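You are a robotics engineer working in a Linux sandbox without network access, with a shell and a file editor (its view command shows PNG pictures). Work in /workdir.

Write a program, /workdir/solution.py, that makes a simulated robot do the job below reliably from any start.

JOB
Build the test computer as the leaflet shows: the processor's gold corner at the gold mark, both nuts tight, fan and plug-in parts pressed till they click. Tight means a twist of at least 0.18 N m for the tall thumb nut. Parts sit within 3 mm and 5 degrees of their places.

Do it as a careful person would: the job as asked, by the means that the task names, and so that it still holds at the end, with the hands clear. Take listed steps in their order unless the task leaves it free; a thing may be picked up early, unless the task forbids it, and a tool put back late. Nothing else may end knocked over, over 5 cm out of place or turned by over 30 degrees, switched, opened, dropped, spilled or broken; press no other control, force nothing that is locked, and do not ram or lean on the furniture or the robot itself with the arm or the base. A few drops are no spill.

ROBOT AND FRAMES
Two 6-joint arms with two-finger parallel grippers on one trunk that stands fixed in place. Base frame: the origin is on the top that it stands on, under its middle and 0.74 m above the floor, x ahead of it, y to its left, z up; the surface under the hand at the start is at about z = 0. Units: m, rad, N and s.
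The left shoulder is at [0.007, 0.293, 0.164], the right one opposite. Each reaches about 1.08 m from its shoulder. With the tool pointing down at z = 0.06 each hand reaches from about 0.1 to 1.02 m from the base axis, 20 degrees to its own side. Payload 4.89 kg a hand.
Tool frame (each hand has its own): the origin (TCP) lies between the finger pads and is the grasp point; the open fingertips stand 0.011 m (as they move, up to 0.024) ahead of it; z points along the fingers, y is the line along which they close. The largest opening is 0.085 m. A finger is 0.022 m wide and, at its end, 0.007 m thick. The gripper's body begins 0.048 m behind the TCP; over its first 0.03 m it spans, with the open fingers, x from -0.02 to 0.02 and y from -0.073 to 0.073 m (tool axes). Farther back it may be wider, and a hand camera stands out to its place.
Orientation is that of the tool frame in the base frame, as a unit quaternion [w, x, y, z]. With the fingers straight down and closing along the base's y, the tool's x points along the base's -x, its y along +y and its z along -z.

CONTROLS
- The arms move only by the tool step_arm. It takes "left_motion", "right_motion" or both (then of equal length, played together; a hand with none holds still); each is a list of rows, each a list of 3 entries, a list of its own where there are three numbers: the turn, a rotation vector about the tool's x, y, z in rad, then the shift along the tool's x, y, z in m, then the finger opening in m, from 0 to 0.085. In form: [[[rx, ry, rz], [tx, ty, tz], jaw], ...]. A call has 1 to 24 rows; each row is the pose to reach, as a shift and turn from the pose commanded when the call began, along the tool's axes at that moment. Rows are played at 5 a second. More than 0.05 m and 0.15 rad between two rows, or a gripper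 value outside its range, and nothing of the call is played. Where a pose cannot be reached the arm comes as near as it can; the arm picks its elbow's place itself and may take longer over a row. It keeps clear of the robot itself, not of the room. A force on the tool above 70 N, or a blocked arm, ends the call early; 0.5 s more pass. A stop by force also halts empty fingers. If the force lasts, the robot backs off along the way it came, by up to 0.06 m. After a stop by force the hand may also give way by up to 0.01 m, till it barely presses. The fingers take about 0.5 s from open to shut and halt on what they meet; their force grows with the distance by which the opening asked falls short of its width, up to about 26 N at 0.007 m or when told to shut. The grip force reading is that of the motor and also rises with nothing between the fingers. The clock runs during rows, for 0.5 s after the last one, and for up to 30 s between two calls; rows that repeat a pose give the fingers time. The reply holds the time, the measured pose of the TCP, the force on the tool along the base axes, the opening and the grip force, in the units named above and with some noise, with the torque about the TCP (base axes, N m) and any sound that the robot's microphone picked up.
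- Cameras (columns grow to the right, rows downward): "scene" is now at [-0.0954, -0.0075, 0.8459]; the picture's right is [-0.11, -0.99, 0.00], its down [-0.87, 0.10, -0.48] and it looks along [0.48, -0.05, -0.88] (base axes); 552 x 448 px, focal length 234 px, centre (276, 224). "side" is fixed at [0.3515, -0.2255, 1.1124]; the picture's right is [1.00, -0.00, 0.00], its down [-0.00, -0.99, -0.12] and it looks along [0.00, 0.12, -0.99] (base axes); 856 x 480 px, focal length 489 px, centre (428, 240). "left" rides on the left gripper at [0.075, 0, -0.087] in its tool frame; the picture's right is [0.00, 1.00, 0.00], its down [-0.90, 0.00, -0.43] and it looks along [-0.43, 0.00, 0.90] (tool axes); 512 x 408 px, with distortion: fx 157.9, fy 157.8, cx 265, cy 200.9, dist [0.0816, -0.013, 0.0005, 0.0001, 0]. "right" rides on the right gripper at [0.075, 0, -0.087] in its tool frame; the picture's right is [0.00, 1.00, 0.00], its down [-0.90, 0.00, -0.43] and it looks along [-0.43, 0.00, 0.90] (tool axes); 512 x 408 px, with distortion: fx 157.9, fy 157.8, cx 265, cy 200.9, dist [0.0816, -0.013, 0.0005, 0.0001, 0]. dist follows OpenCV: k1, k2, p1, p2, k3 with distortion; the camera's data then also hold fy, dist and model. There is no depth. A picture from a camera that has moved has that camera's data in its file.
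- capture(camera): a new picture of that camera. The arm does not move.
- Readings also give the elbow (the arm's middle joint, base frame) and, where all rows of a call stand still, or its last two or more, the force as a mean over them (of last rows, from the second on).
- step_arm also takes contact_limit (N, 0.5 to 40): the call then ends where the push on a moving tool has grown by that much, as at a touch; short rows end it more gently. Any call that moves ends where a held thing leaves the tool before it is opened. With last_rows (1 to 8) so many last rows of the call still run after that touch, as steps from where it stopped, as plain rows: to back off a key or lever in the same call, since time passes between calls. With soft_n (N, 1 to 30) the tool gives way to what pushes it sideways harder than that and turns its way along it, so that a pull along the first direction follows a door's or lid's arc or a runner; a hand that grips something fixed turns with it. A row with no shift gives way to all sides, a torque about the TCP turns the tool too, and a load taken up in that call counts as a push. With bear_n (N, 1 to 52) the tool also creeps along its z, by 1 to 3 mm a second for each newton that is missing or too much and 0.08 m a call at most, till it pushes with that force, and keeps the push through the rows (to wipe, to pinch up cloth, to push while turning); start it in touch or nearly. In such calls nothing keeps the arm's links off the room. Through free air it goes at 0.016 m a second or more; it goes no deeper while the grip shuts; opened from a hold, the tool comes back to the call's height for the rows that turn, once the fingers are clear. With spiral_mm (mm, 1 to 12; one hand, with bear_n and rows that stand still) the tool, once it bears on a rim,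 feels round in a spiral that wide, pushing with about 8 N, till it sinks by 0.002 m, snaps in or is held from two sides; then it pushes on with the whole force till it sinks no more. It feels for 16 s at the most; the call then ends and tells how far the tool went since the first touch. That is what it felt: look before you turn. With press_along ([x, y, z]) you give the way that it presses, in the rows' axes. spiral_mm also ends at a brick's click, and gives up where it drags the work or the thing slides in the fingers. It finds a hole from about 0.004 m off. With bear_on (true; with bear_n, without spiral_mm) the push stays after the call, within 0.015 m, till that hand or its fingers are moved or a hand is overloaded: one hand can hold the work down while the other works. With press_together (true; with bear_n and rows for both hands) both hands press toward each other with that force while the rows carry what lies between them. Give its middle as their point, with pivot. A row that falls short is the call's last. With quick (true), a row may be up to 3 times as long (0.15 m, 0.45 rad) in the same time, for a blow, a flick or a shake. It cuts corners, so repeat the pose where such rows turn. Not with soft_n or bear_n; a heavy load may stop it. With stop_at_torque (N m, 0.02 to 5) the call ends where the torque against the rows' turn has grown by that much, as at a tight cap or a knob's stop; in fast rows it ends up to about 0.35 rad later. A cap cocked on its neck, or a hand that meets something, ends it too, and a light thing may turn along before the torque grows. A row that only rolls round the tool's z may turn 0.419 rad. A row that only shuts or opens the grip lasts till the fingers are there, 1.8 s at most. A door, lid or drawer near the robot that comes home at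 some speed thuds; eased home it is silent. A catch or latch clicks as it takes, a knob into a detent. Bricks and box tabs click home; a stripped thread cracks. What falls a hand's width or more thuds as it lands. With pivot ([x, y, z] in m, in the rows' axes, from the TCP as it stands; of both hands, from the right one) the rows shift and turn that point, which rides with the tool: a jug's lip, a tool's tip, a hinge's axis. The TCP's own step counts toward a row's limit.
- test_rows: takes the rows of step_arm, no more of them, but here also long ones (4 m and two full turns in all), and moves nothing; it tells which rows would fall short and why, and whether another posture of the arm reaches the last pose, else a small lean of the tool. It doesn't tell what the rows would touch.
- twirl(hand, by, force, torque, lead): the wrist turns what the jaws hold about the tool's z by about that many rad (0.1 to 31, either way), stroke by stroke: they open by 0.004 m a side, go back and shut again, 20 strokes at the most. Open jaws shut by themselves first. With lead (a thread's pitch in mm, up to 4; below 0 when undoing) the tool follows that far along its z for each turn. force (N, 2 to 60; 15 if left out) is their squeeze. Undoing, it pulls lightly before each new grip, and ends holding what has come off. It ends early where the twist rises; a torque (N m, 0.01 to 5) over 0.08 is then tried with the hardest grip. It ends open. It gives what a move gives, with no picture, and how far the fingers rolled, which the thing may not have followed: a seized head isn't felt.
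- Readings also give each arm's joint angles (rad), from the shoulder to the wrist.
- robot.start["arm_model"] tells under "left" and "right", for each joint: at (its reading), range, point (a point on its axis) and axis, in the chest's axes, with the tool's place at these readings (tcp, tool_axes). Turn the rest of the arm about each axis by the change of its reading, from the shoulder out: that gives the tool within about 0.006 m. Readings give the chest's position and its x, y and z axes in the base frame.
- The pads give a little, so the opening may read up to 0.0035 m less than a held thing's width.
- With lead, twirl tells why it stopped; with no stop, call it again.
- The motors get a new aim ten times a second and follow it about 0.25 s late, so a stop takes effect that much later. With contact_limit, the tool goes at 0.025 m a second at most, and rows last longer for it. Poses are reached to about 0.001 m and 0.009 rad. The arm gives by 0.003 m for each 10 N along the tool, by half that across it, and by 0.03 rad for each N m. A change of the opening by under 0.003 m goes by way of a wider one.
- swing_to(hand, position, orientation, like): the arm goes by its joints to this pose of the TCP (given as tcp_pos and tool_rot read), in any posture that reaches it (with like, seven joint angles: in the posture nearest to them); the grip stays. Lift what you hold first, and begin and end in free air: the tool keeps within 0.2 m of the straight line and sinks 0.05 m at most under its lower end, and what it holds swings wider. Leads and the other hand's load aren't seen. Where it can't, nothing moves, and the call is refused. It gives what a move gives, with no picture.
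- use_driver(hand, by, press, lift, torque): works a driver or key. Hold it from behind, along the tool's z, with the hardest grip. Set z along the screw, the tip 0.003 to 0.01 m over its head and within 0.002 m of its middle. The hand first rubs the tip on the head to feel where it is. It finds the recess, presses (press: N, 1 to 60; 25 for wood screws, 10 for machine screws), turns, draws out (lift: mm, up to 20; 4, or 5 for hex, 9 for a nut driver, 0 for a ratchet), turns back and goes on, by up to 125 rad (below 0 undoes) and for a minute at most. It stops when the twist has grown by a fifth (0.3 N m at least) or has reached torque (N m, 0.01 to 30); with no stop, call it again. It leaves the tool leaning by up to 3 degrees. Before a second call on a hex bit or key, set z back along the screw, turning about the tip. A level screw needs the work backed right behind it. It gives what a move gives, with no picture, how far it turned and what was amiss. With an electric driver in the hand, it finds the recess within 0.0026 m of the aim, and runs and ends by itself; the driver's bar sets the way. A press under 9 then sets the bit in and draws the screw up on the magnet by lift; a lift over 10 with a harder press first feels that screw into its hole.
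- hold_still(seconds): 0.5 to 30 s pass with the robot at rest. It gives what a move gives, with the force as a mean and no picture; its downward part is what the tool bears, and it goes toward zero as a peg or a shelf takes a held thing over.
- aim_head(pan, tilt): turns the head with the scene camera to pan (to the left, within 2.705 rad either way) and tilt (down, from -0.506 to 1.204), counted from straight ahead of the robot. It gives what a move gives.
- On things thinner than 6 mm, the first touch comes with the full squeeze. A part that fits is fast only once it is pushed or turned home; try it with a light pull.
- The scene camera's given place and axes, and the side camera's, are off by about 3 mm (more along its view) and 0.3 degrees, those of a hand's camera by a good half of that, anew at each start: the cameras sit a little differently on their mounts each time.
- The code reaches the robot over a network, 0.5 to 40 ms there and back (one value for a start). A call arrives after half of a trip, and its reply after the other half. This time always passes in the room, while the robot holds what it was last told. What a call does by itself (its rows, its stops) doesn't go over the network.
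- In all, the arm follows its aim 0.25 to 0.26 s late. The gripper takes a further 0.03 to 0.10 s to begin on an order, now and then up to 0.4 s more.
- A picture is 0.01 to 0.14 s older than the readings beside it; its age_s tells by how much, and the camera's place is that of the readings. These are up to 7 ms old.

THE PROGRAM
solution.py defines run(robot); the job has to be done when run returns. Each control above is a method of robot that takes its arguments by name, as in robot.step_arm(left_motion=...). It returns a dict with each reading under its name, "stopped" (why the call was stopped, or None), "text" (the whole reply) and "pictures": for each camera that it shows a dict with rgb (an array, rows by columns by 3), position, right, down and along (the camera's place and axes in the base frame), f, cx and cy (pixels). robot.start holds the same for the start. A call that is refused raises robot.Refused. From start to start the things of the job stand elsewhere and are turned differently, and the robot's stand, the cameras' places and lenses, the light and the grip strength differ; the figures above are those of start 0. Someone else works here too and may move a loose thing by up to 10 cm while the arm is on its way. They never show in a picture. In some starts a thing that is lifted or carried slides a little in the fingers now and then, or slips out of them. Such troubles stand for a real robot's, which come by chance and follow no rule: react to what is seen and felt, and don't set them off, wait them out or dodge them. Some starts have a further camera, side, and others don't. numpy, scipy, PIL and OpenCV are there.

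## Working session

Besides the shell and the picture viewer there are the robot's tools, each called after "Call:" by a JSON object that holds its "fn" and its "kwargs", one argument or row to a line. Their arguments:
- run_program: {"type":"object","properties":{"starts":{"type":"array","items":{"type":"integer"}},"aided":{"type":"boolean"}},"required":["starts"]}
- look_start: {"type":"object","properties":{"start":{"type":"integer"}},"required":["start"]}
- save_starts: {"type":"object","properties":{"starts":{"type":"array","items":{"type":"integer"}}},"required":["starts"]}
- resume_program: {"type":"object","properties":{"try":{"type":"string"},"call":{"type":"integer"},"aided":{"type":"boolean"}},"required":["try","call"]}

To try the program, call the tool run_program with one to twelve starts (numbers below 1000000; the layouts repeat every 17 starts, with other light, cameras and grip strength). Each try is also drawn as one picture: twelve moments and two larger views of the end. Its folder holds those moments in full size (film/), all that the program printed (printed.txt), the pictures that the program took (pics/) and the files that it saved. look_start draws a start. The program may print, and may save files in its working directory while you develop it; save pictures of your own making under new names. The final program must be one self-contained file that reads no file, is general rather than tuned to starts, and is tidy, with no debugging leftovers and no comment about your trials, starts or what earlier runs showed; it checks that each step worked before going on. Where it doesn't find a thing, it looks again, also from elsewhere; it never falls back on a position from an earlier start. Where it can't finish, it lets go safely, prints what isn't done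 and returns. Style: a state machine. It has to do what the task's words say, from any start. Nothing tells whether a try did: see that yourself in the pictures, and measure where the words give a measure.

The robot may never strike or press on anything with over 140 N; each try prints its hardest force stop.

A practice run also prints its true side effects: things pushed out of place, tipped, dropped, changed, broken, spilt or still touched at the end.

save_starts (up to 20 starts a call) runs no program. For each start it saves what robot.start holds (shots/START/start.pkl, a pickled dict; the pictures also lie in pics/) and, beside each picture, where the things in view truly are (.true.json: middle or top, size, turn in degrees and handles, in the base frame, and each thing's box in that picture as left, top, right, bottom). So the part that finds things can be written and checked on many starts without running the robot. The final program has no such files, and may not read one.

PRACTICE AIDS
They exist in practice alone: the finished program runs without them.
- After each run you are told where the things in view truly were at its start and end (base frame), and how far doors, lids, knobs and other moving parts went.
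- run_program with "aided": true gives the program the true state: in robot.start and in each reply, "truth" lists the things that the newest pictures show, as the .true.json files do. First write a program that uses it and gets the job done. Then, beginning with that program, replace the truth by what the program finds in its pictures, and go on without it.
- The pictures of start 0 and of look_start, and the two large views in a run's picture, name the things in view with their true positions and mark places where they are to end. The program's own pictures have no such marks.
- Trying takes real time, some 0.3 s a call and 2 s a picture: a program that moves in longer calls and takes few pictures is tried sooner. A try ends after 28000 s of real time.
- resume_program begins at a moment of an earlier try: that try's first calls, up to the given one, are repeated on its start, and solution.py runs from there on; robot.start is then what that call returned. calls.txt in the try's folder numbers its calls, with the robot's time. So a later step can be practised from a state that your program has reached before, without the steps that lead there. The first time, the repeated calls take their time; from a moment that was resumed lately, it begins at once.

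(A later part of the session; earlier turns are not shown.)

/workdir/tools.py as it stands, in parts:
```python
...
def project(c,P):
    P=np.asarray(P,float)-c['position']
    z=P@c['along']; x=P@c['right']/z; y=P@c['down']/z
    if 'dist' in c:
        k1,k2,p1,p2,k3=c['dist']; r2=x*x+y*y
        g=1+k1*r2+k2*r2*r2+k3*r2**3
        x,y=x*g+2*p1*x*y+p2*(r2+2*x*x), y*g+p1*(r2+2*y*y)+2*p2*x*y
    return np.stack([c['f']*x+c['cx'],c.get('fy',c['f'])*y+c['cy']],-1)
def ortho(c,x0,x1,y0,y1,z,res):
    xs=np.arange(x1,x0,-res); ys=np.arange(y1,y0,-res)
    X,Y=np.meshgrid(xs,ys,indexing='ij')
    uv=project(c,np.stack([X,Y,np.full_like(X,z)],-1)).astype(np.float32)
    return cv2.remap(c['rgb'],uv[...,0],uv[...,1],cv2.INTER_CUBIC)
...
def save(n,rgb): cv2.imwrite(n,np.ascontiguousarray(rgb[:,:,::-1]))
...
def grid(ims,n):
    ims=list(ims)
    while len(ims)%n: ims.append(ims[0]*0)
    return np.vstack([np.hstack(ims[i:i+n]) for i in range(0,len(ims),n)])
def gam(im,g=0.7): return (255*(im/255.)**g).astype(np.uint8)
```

```bash
cd /workdir; cat > ba.py <<'EOF'
from tools import *
import os
from scipy.spatial.transform import Rotation as Rot
from scipy.optimize import least_squares
np.set_printoptions(precision=3,suppress=True,linewidth=150)
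L=pickle.load(open('runs/003_start0/log.pkl','rb'))
V=[l for l in L if l[0]!='L']
def rays(c,uv):
    K=np.array([[c['f'],0,c['cx']],[0,c['fy'],c['cy']],[0,0,1]])
    n=cv2.undistortPointsIter(uv.reshape(-1,1,2).astype(float),K,c['dist'],None,None,(3,50,1e-9)).reshape(-1,2)
    return np.c_[n,np.ones(len(n))]
def RR(c): return np.array([c['right'],c['down'],c['along']]).T
a_=np.radians(25.52); NOM=np.array([[0,1,0],[-np.cos(a_),0,-np.sin(a_)],[-np.sin(a_),0,np.cos(a_)]]).T
for h in ('left','right'):
    W=[l for l in V if l[1]==h]
    f=lambda x: np.concatenate([Rot.from_matrix(RR(l[5]).T@Rot.from_rotvec(x[:3]).as_matrix()@l[3]@NOM@Rot.from_rotvec(x[3:]).as_matrix()).as_rotvec() for l in W])
    r=least_squares(f,np.zeros(6)); print(h,'rot base,mount',np.degrees(r.x),np.degrees(f(r.x).reshape(-1,3).std(0)))
    f=lambda x: np.concatenate([l[5]['position']-l[2]-RR(l[5])@NOM.T@x[3:]-x[:3] for l in W])
    r=least_squares(f,np.zeros(6)); print(h,'pos base,mount',r.x*1e3,f(r.x).reshape(-1,3).std(0)*1e3)
sift=cv2.SIFT_create(contrastThreshold=0.02); bf=cv2.BFMatcher()
box=(.23,.43,-.22,.06)
W=[l for l in V if l[0].startswith('bed')]
F=[]
for l in W:
    c=l[5]; res=.0005; im=ortho(c,*box,.02,res); g=cv2.cvtColor(im,cv2.COLOR_RGB2GRAY)
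    k,d=sift.detectAndCompute(g,None)
    p=np.array([q.pt for q in k])-0.25; P=np.c_[box[1]-p[:,1]*res,box[3]-p[:,0]*res,np.full(len(p),.02)]
    uv=project(c,P); ok=(uv[:,0]>5)&(uv[:,0]<507)&(uv[:,1]>5)&(uv[:,1]<215)&(np.array([q.size for q in k])<10)
    F.append((P[ok],d[ok],rays(c,uv[ok])))
M=[]
for i in range(len(W)):
    for j in range(i):
        for m,n in bf.knnMatch(F[i][1],F[j][1],2):
            if m.distance<.7*n.distance and np.linalg.norm(F[i][0][m.queryIdx]-F[j][0][m.trainIdx])<.012: M.append((i,j,F[i][2][m.queryIdx],F[j][2][m.trainIdx]))
I=np.array([m[0] for m in M]);J=np.array([m[1] for m in M]);A=np.array([m[2] for m in M]);B=np.array([m[3] for m in M])
for name,Rs,Ps in (('given',np.array([RR(l[5]) for l in W]),np.array([l[5]['position'] for l in W])),
   ('tcp',np.array([l[3]@NOM for l in W]),np.array([l[2]+l[3]@[.075,0,-.0875] for l in W])),
   ('mixed',np.array([RR(l[5]) for l in W]),np.array([l[2]+RR(l[5])@NOM.T@[.075,0,-.0875] for l in W]))):
  for base in (0,1):
    def geo(x):
        R=Rot.from_rotvec(x[6:9]*base).as_matrix()@Rs@Rot.from_rotvec(x[3:6]).as_matrix(); P=Ps+Rs@x[:3]
        a=np.einsum('nij,nj->ni',R[I],A); b=np.einsum('nij,nj->ni',R[J],B); return P,a,b,np.cross(a,b)
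    def res(x):
        P,a,b,n=geo(x); return 1e3*np.einsum('ni,ni->n',P[I]-P[J],n)/np.linalg.norm(n,axis=1)
    r=least_squares(res,np.zeros(9),loss='cauchy',f_scale=.3,x_scale=1e-3)
    e=res(r.x); P,a,b,n=geo(r.x)
    t=np.einsum('ni,ni->n',np.cross(P[J]-P[I],b),n)/np.einsum('ni,ni->n',n,n); X=P[I]+t[:,None]*a
    g=(abs(e)<.3)&(np.linalg.norm(n,axis=1)>.3)&(abs(X[:,2]-.02)<.002)
    pl=np.linalg.lstsq(np.c_[X[g,:2]-[.33,-.085],np.ones(g.sum())],X[g,2],rcond=None)[0]
    print(name,base,len(M),'med %.3f'%np.median(abs(e)),r.x[:3]*1e3,np.degrees(r.x[3:]),'z',np.median(X[g,2])*1e3,X[g,2].std()*1e3,np.degrees(pl[:2]))
EOF
time python3 ba.py
```

```text
left rot base,mount [ 0.012 -0.09   0.051  0.026 -0.016  0.03 ] [0.046 0.035 0.043]
left pos base,mount [  1.416  -0.659   0.247  75.18   -0.009 -87.075] [0.146 0.12  0.176]
right rot base,mount [ 0.014 -0.078 -0.02   0.014  0.005 -0.027] [0.036 0.043 0.05 ]
right pos base,mount [  1.     -0.526   0.355  75.139  -0.031 -87.252] [0.095 0.14  0.08 ]
given 0 5543 med 0.154 [1.668 1.565 0.314] [-0.065 -0.017  0.105  0.     0.     0.   ] z 20.166889220014223 0.43845105172583126 [0.191 0.008]
given 1 5543 med 0.153 [1.682 1.608 0.184] [-0.072  0.021  0.017  0.002  0.091 -0.092] z 20.27556157130174 0.41840560465665977 [0.082 0.007]
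tcp 0 5543 med 0.177 [1.561 1.251 0.639] [-0.054  0.024  0.07   0.     0.     0.   ] z 19.904423854137875 0.4852469281996843 [0.047 0.087]
tcp 1 5543 med 0.176 [1.588 1.268 0.566] [-0.061  0.047  0.006  0.04   0.046 -0.064] z 19.964695136673484 0.486619041244768 [-0.003  0.13 ]
mixed 0 5543 med 0.170 [1.619 1.325 0.607] [-0.04   0.001  0.097  0.     0.     0.   ] z 19.941136824349698 0.47158159376371644 [0.183 0.049]
mixed 1 5543 med 0.165 [1.653 1.342 0.5  ] [-0.052  0.044 -0.013  0.021  0.086 -0.111] z 20.017670519897447 0.45077984052055453 [0.07  0.079]
real	0m6.209s
user	0m10.577s
sys	0m0.340s
```

```bash
cd /workdir; cat >> tools.py <<'EOF'
from scipy.spatial.transform import Rotation as Rot
a_=np.radians(25.52); NOM=np.array([[0,1,0],[-np.cos(a_),0,-np.sin(a_)],[-np.sin(a_),0,np.cos(a_)]]).T
def RR(c): return np.array([c['right'],c['down'],c['along']]).T
def fixcam(c,tcp,x):
    c=dict(c); R=RR(c); R=Rot.from_rotvec(np.radians([0,.085,-.05])).as_matrix()@R
    c['position']=tcp+R@NOM.T@[.075,0,-.087]+R@x[:3]; R=R@Rot.from_rotvec(x[3:]).as_matrix()
    c['right'],c['down'],c['along']=R.T; return c
CAL0=np.r_[np.array([1.66,1.56,.1])*1e-3,np.radians([-.06,.035,.05])]
def plane(c,O,A,B,ra,rb,res):
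    """picture of plane O+a*A+b*B (mm), a to the right, b up"""
    a=np.arange(ra[0],ra[1],res)+res/2; b=np.arange(rb[1],rb[0],-res)-res/2
    U,V=np.meshgrid(a,b); P=(np.array(O,float)+U[...,None]*np.array(A,float)+V[...,None]*np.array(B,float))*1e-3
    uv=project(c,P).astype(np.float32); im=cv2.remap(c['rgb'],uv[...,0],uv[...,1],cv2.INTER_CUBIC).astype(np.float32)
    bad=(uv[...,0]<1)|(uv[...,0]>510)|(uv[...,1]<1)|(uv[...,1]>406)|((P-c['position'])@c['along']<0.02)
    return im,bad,uv
def ticks(im,ra,rb,res,step=10,sa=1):
    im=np.ascontiguousarray(np.clip(im,0,255).astype(np.uint8))
    for a in range(int(np.ceil(ra[0]/step))*step,int(ra[1]),step):
        u=int((a-ra[0])/res)
        for b in range(int(np.ceil(rb[0]/step))*step,int(rb[1]),step):
            v=int((rb[1]-b)/res); cv2.circle(im,(u,v),1,(255,0,255),-1)
        cv2.putText(im,str(a*sa),(u-10,12),0,.4,(255,255,0),1)
    for b in range(int(np.ceil(rb[0]/step))*step,int(rb[1]),step): cv2.putText(im,str(b),(0,int((rb[1]-b)/res)+4),0,.4,(255,255,0),1)
    return im
def fused(C,O,A,B,ra,rb,res):
    S=[]
    for c in C:
        im,bad,uv=plane(c,O,A,B,ra,rb,res); bad|=uv[...,1]>218; im[bad]=np.nan; S.append(im.astype(np.float16))
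    S=np.sort(np.array(S),0); n=(~np.isnan(S[...,0])).sum(0); i=np.maximum(n-1,0)//2
    return np.nan_to_num(np.take_along_axis(S,i[None,...,None],0)[0].astype(np.float32))
EOF
python3 -c "
from tools import *
L=pickle.load(open('runs/003_start0/log.pkl','rb'))
C=[fixcam(l[5],l[2],CAL0) for l in L if l[0].startswith('bed')]
ra,rb=(-145,145),(-100,100)
im=fused(C,(330,-85,28),(0,-1,0),(1,0,0),ra,rb,.16)
save('v/a.png',ticks(gam(np.clip(im,0,255)),ra,rb,.16,10,-1))
"
```

```text
(no output)
```

View /workdir/v/a.png

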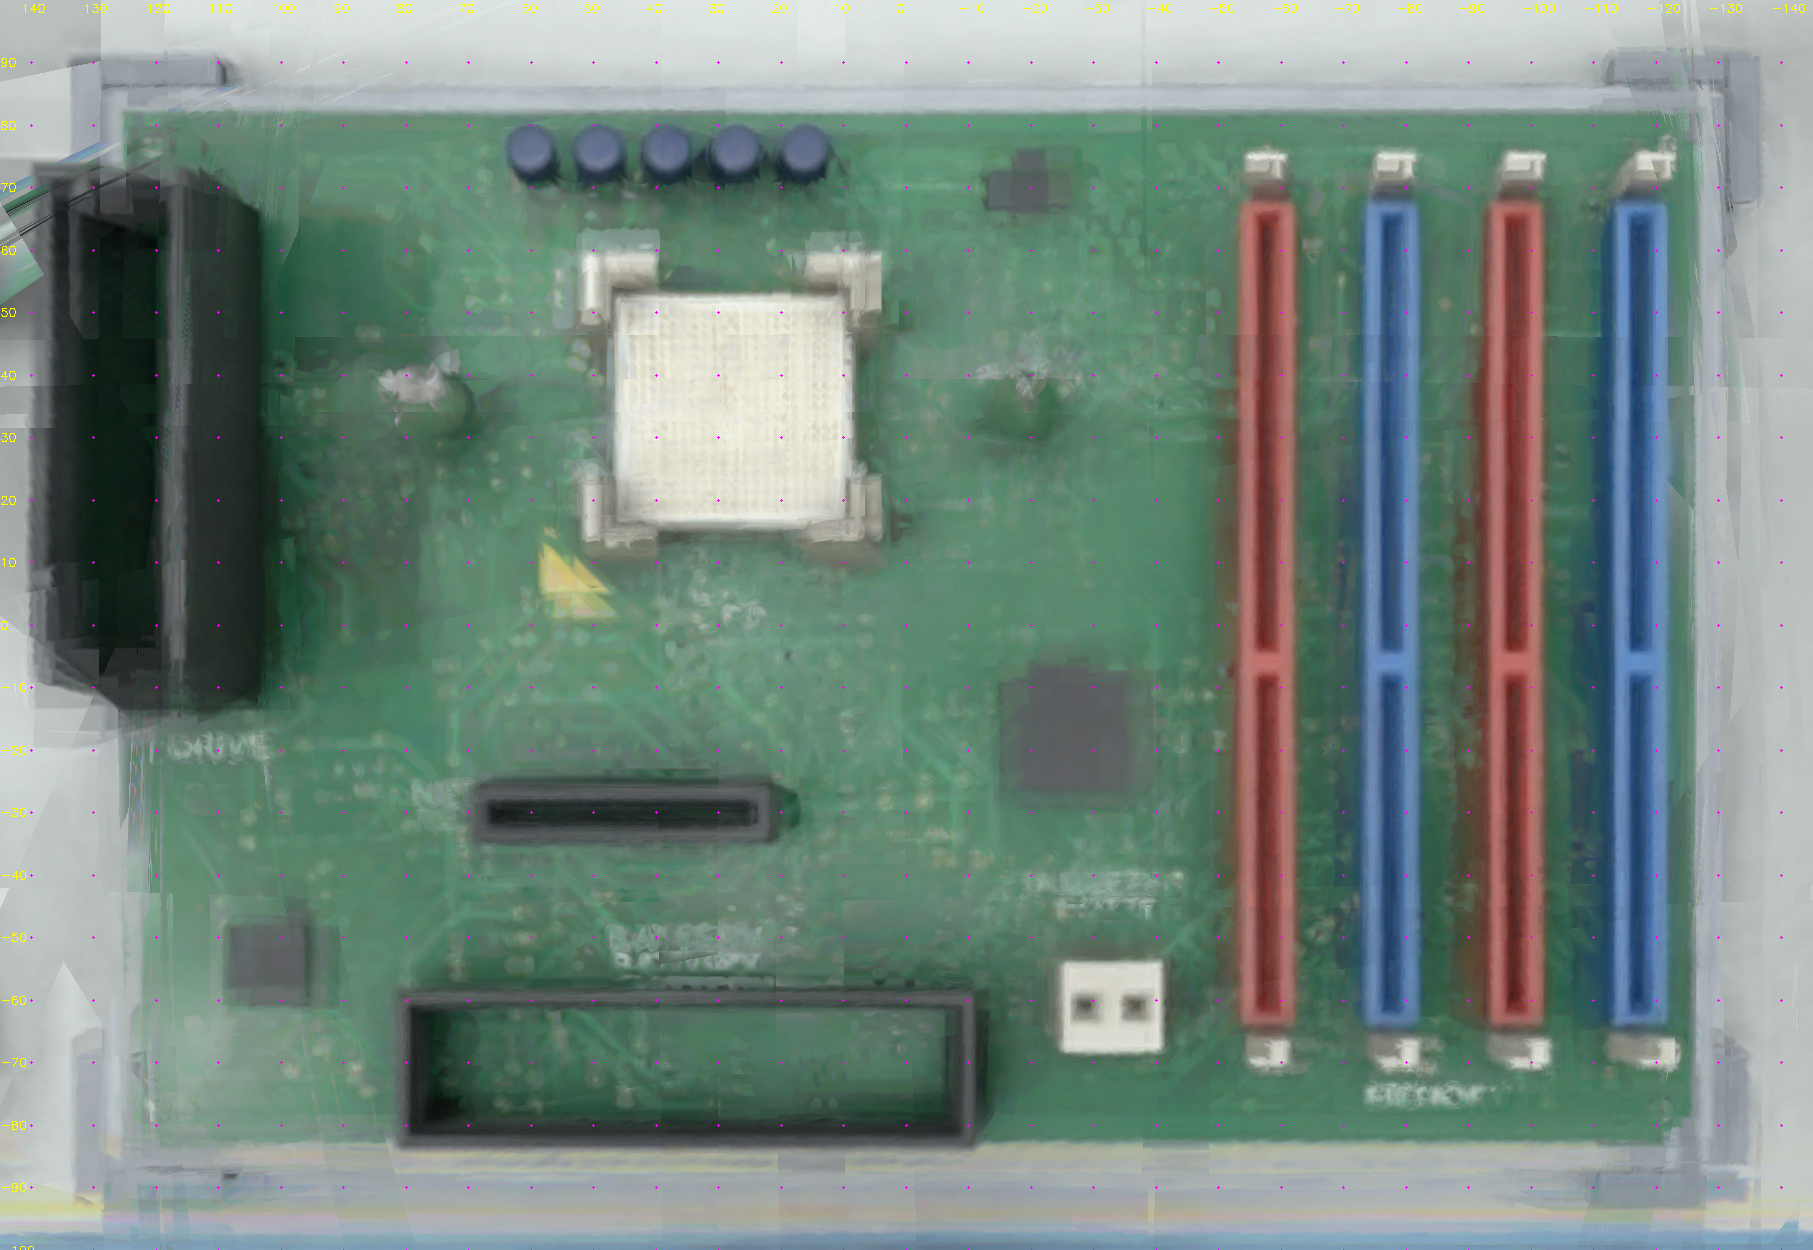

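```bash
cd /workdir; python3 -c "
from tools import *
L=pickle.load(open('runs/003_start0/log.pkl','rb'))
C=[fixcam(l[5],l[2],CAL0) for l in L if l[0].startswith('bed')]
ims=[]
ra,rb=(-95,35),(10,70)
for k in (17,1,5,13):
    im,b,_=plane(C[k],(330+35,-85,0),(0,-1,0),(0,0,1),ra,rb,.14); ims.append(ticks(gam(np.clip(im,0,255)),ra,rb,.14,5,-1))
C2=[fixcam(l[5],l[2],CAL0) for l in L if l[0] in('bedobl','cpu','hold','fan','disk')]
im,b,_=plane(C2[1],(386,81,0),(0,-1,0),(0,0,1),(-65,65),(0,60),.14); ims.append(ticks(gam(np.clip(im,0,255)),(-65,65),(0,60),.14,5,-1))
im,b,_=plane(C2[2],(386,81,0),(1,0,0),(0,0,1),(-65,65),(0,60),.14); ims.append(ticks(gam(np.clip(im,0,255)),(-65,65),(0,60),.14,5,1))
save('v/a.png',grid(ims,2))
C=[fixcam(l[5],l[2],CAL0) for l in L if l[0] in('cpu','hold','fan','disk','nut')]
ra,rb=(-390,-130),(-105,200)
im=fused(C,(330,-85,18),(0,-1,0),(1,0,0),ra,rb,.33)
a=ticks(gam(np.clip(im,0,255)),ra,rb,.33,20,-1)
C=[fixcam(l[5],l[2],np.r_[0,0,0,0,0,0.]) for l in L if l[0] in('mem','bat','cardhold','card')]
ra=(130,390)
im=fused(C,(330,-85,22),(0,-1,0),(1,0,0),ra,rb,.33)
save('v/b.png',np.hstack([a,ticks(gam(np.clip(im,0,255)),ra,rb,.33,20,-1)]))
"
```

```text
(no output)
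```

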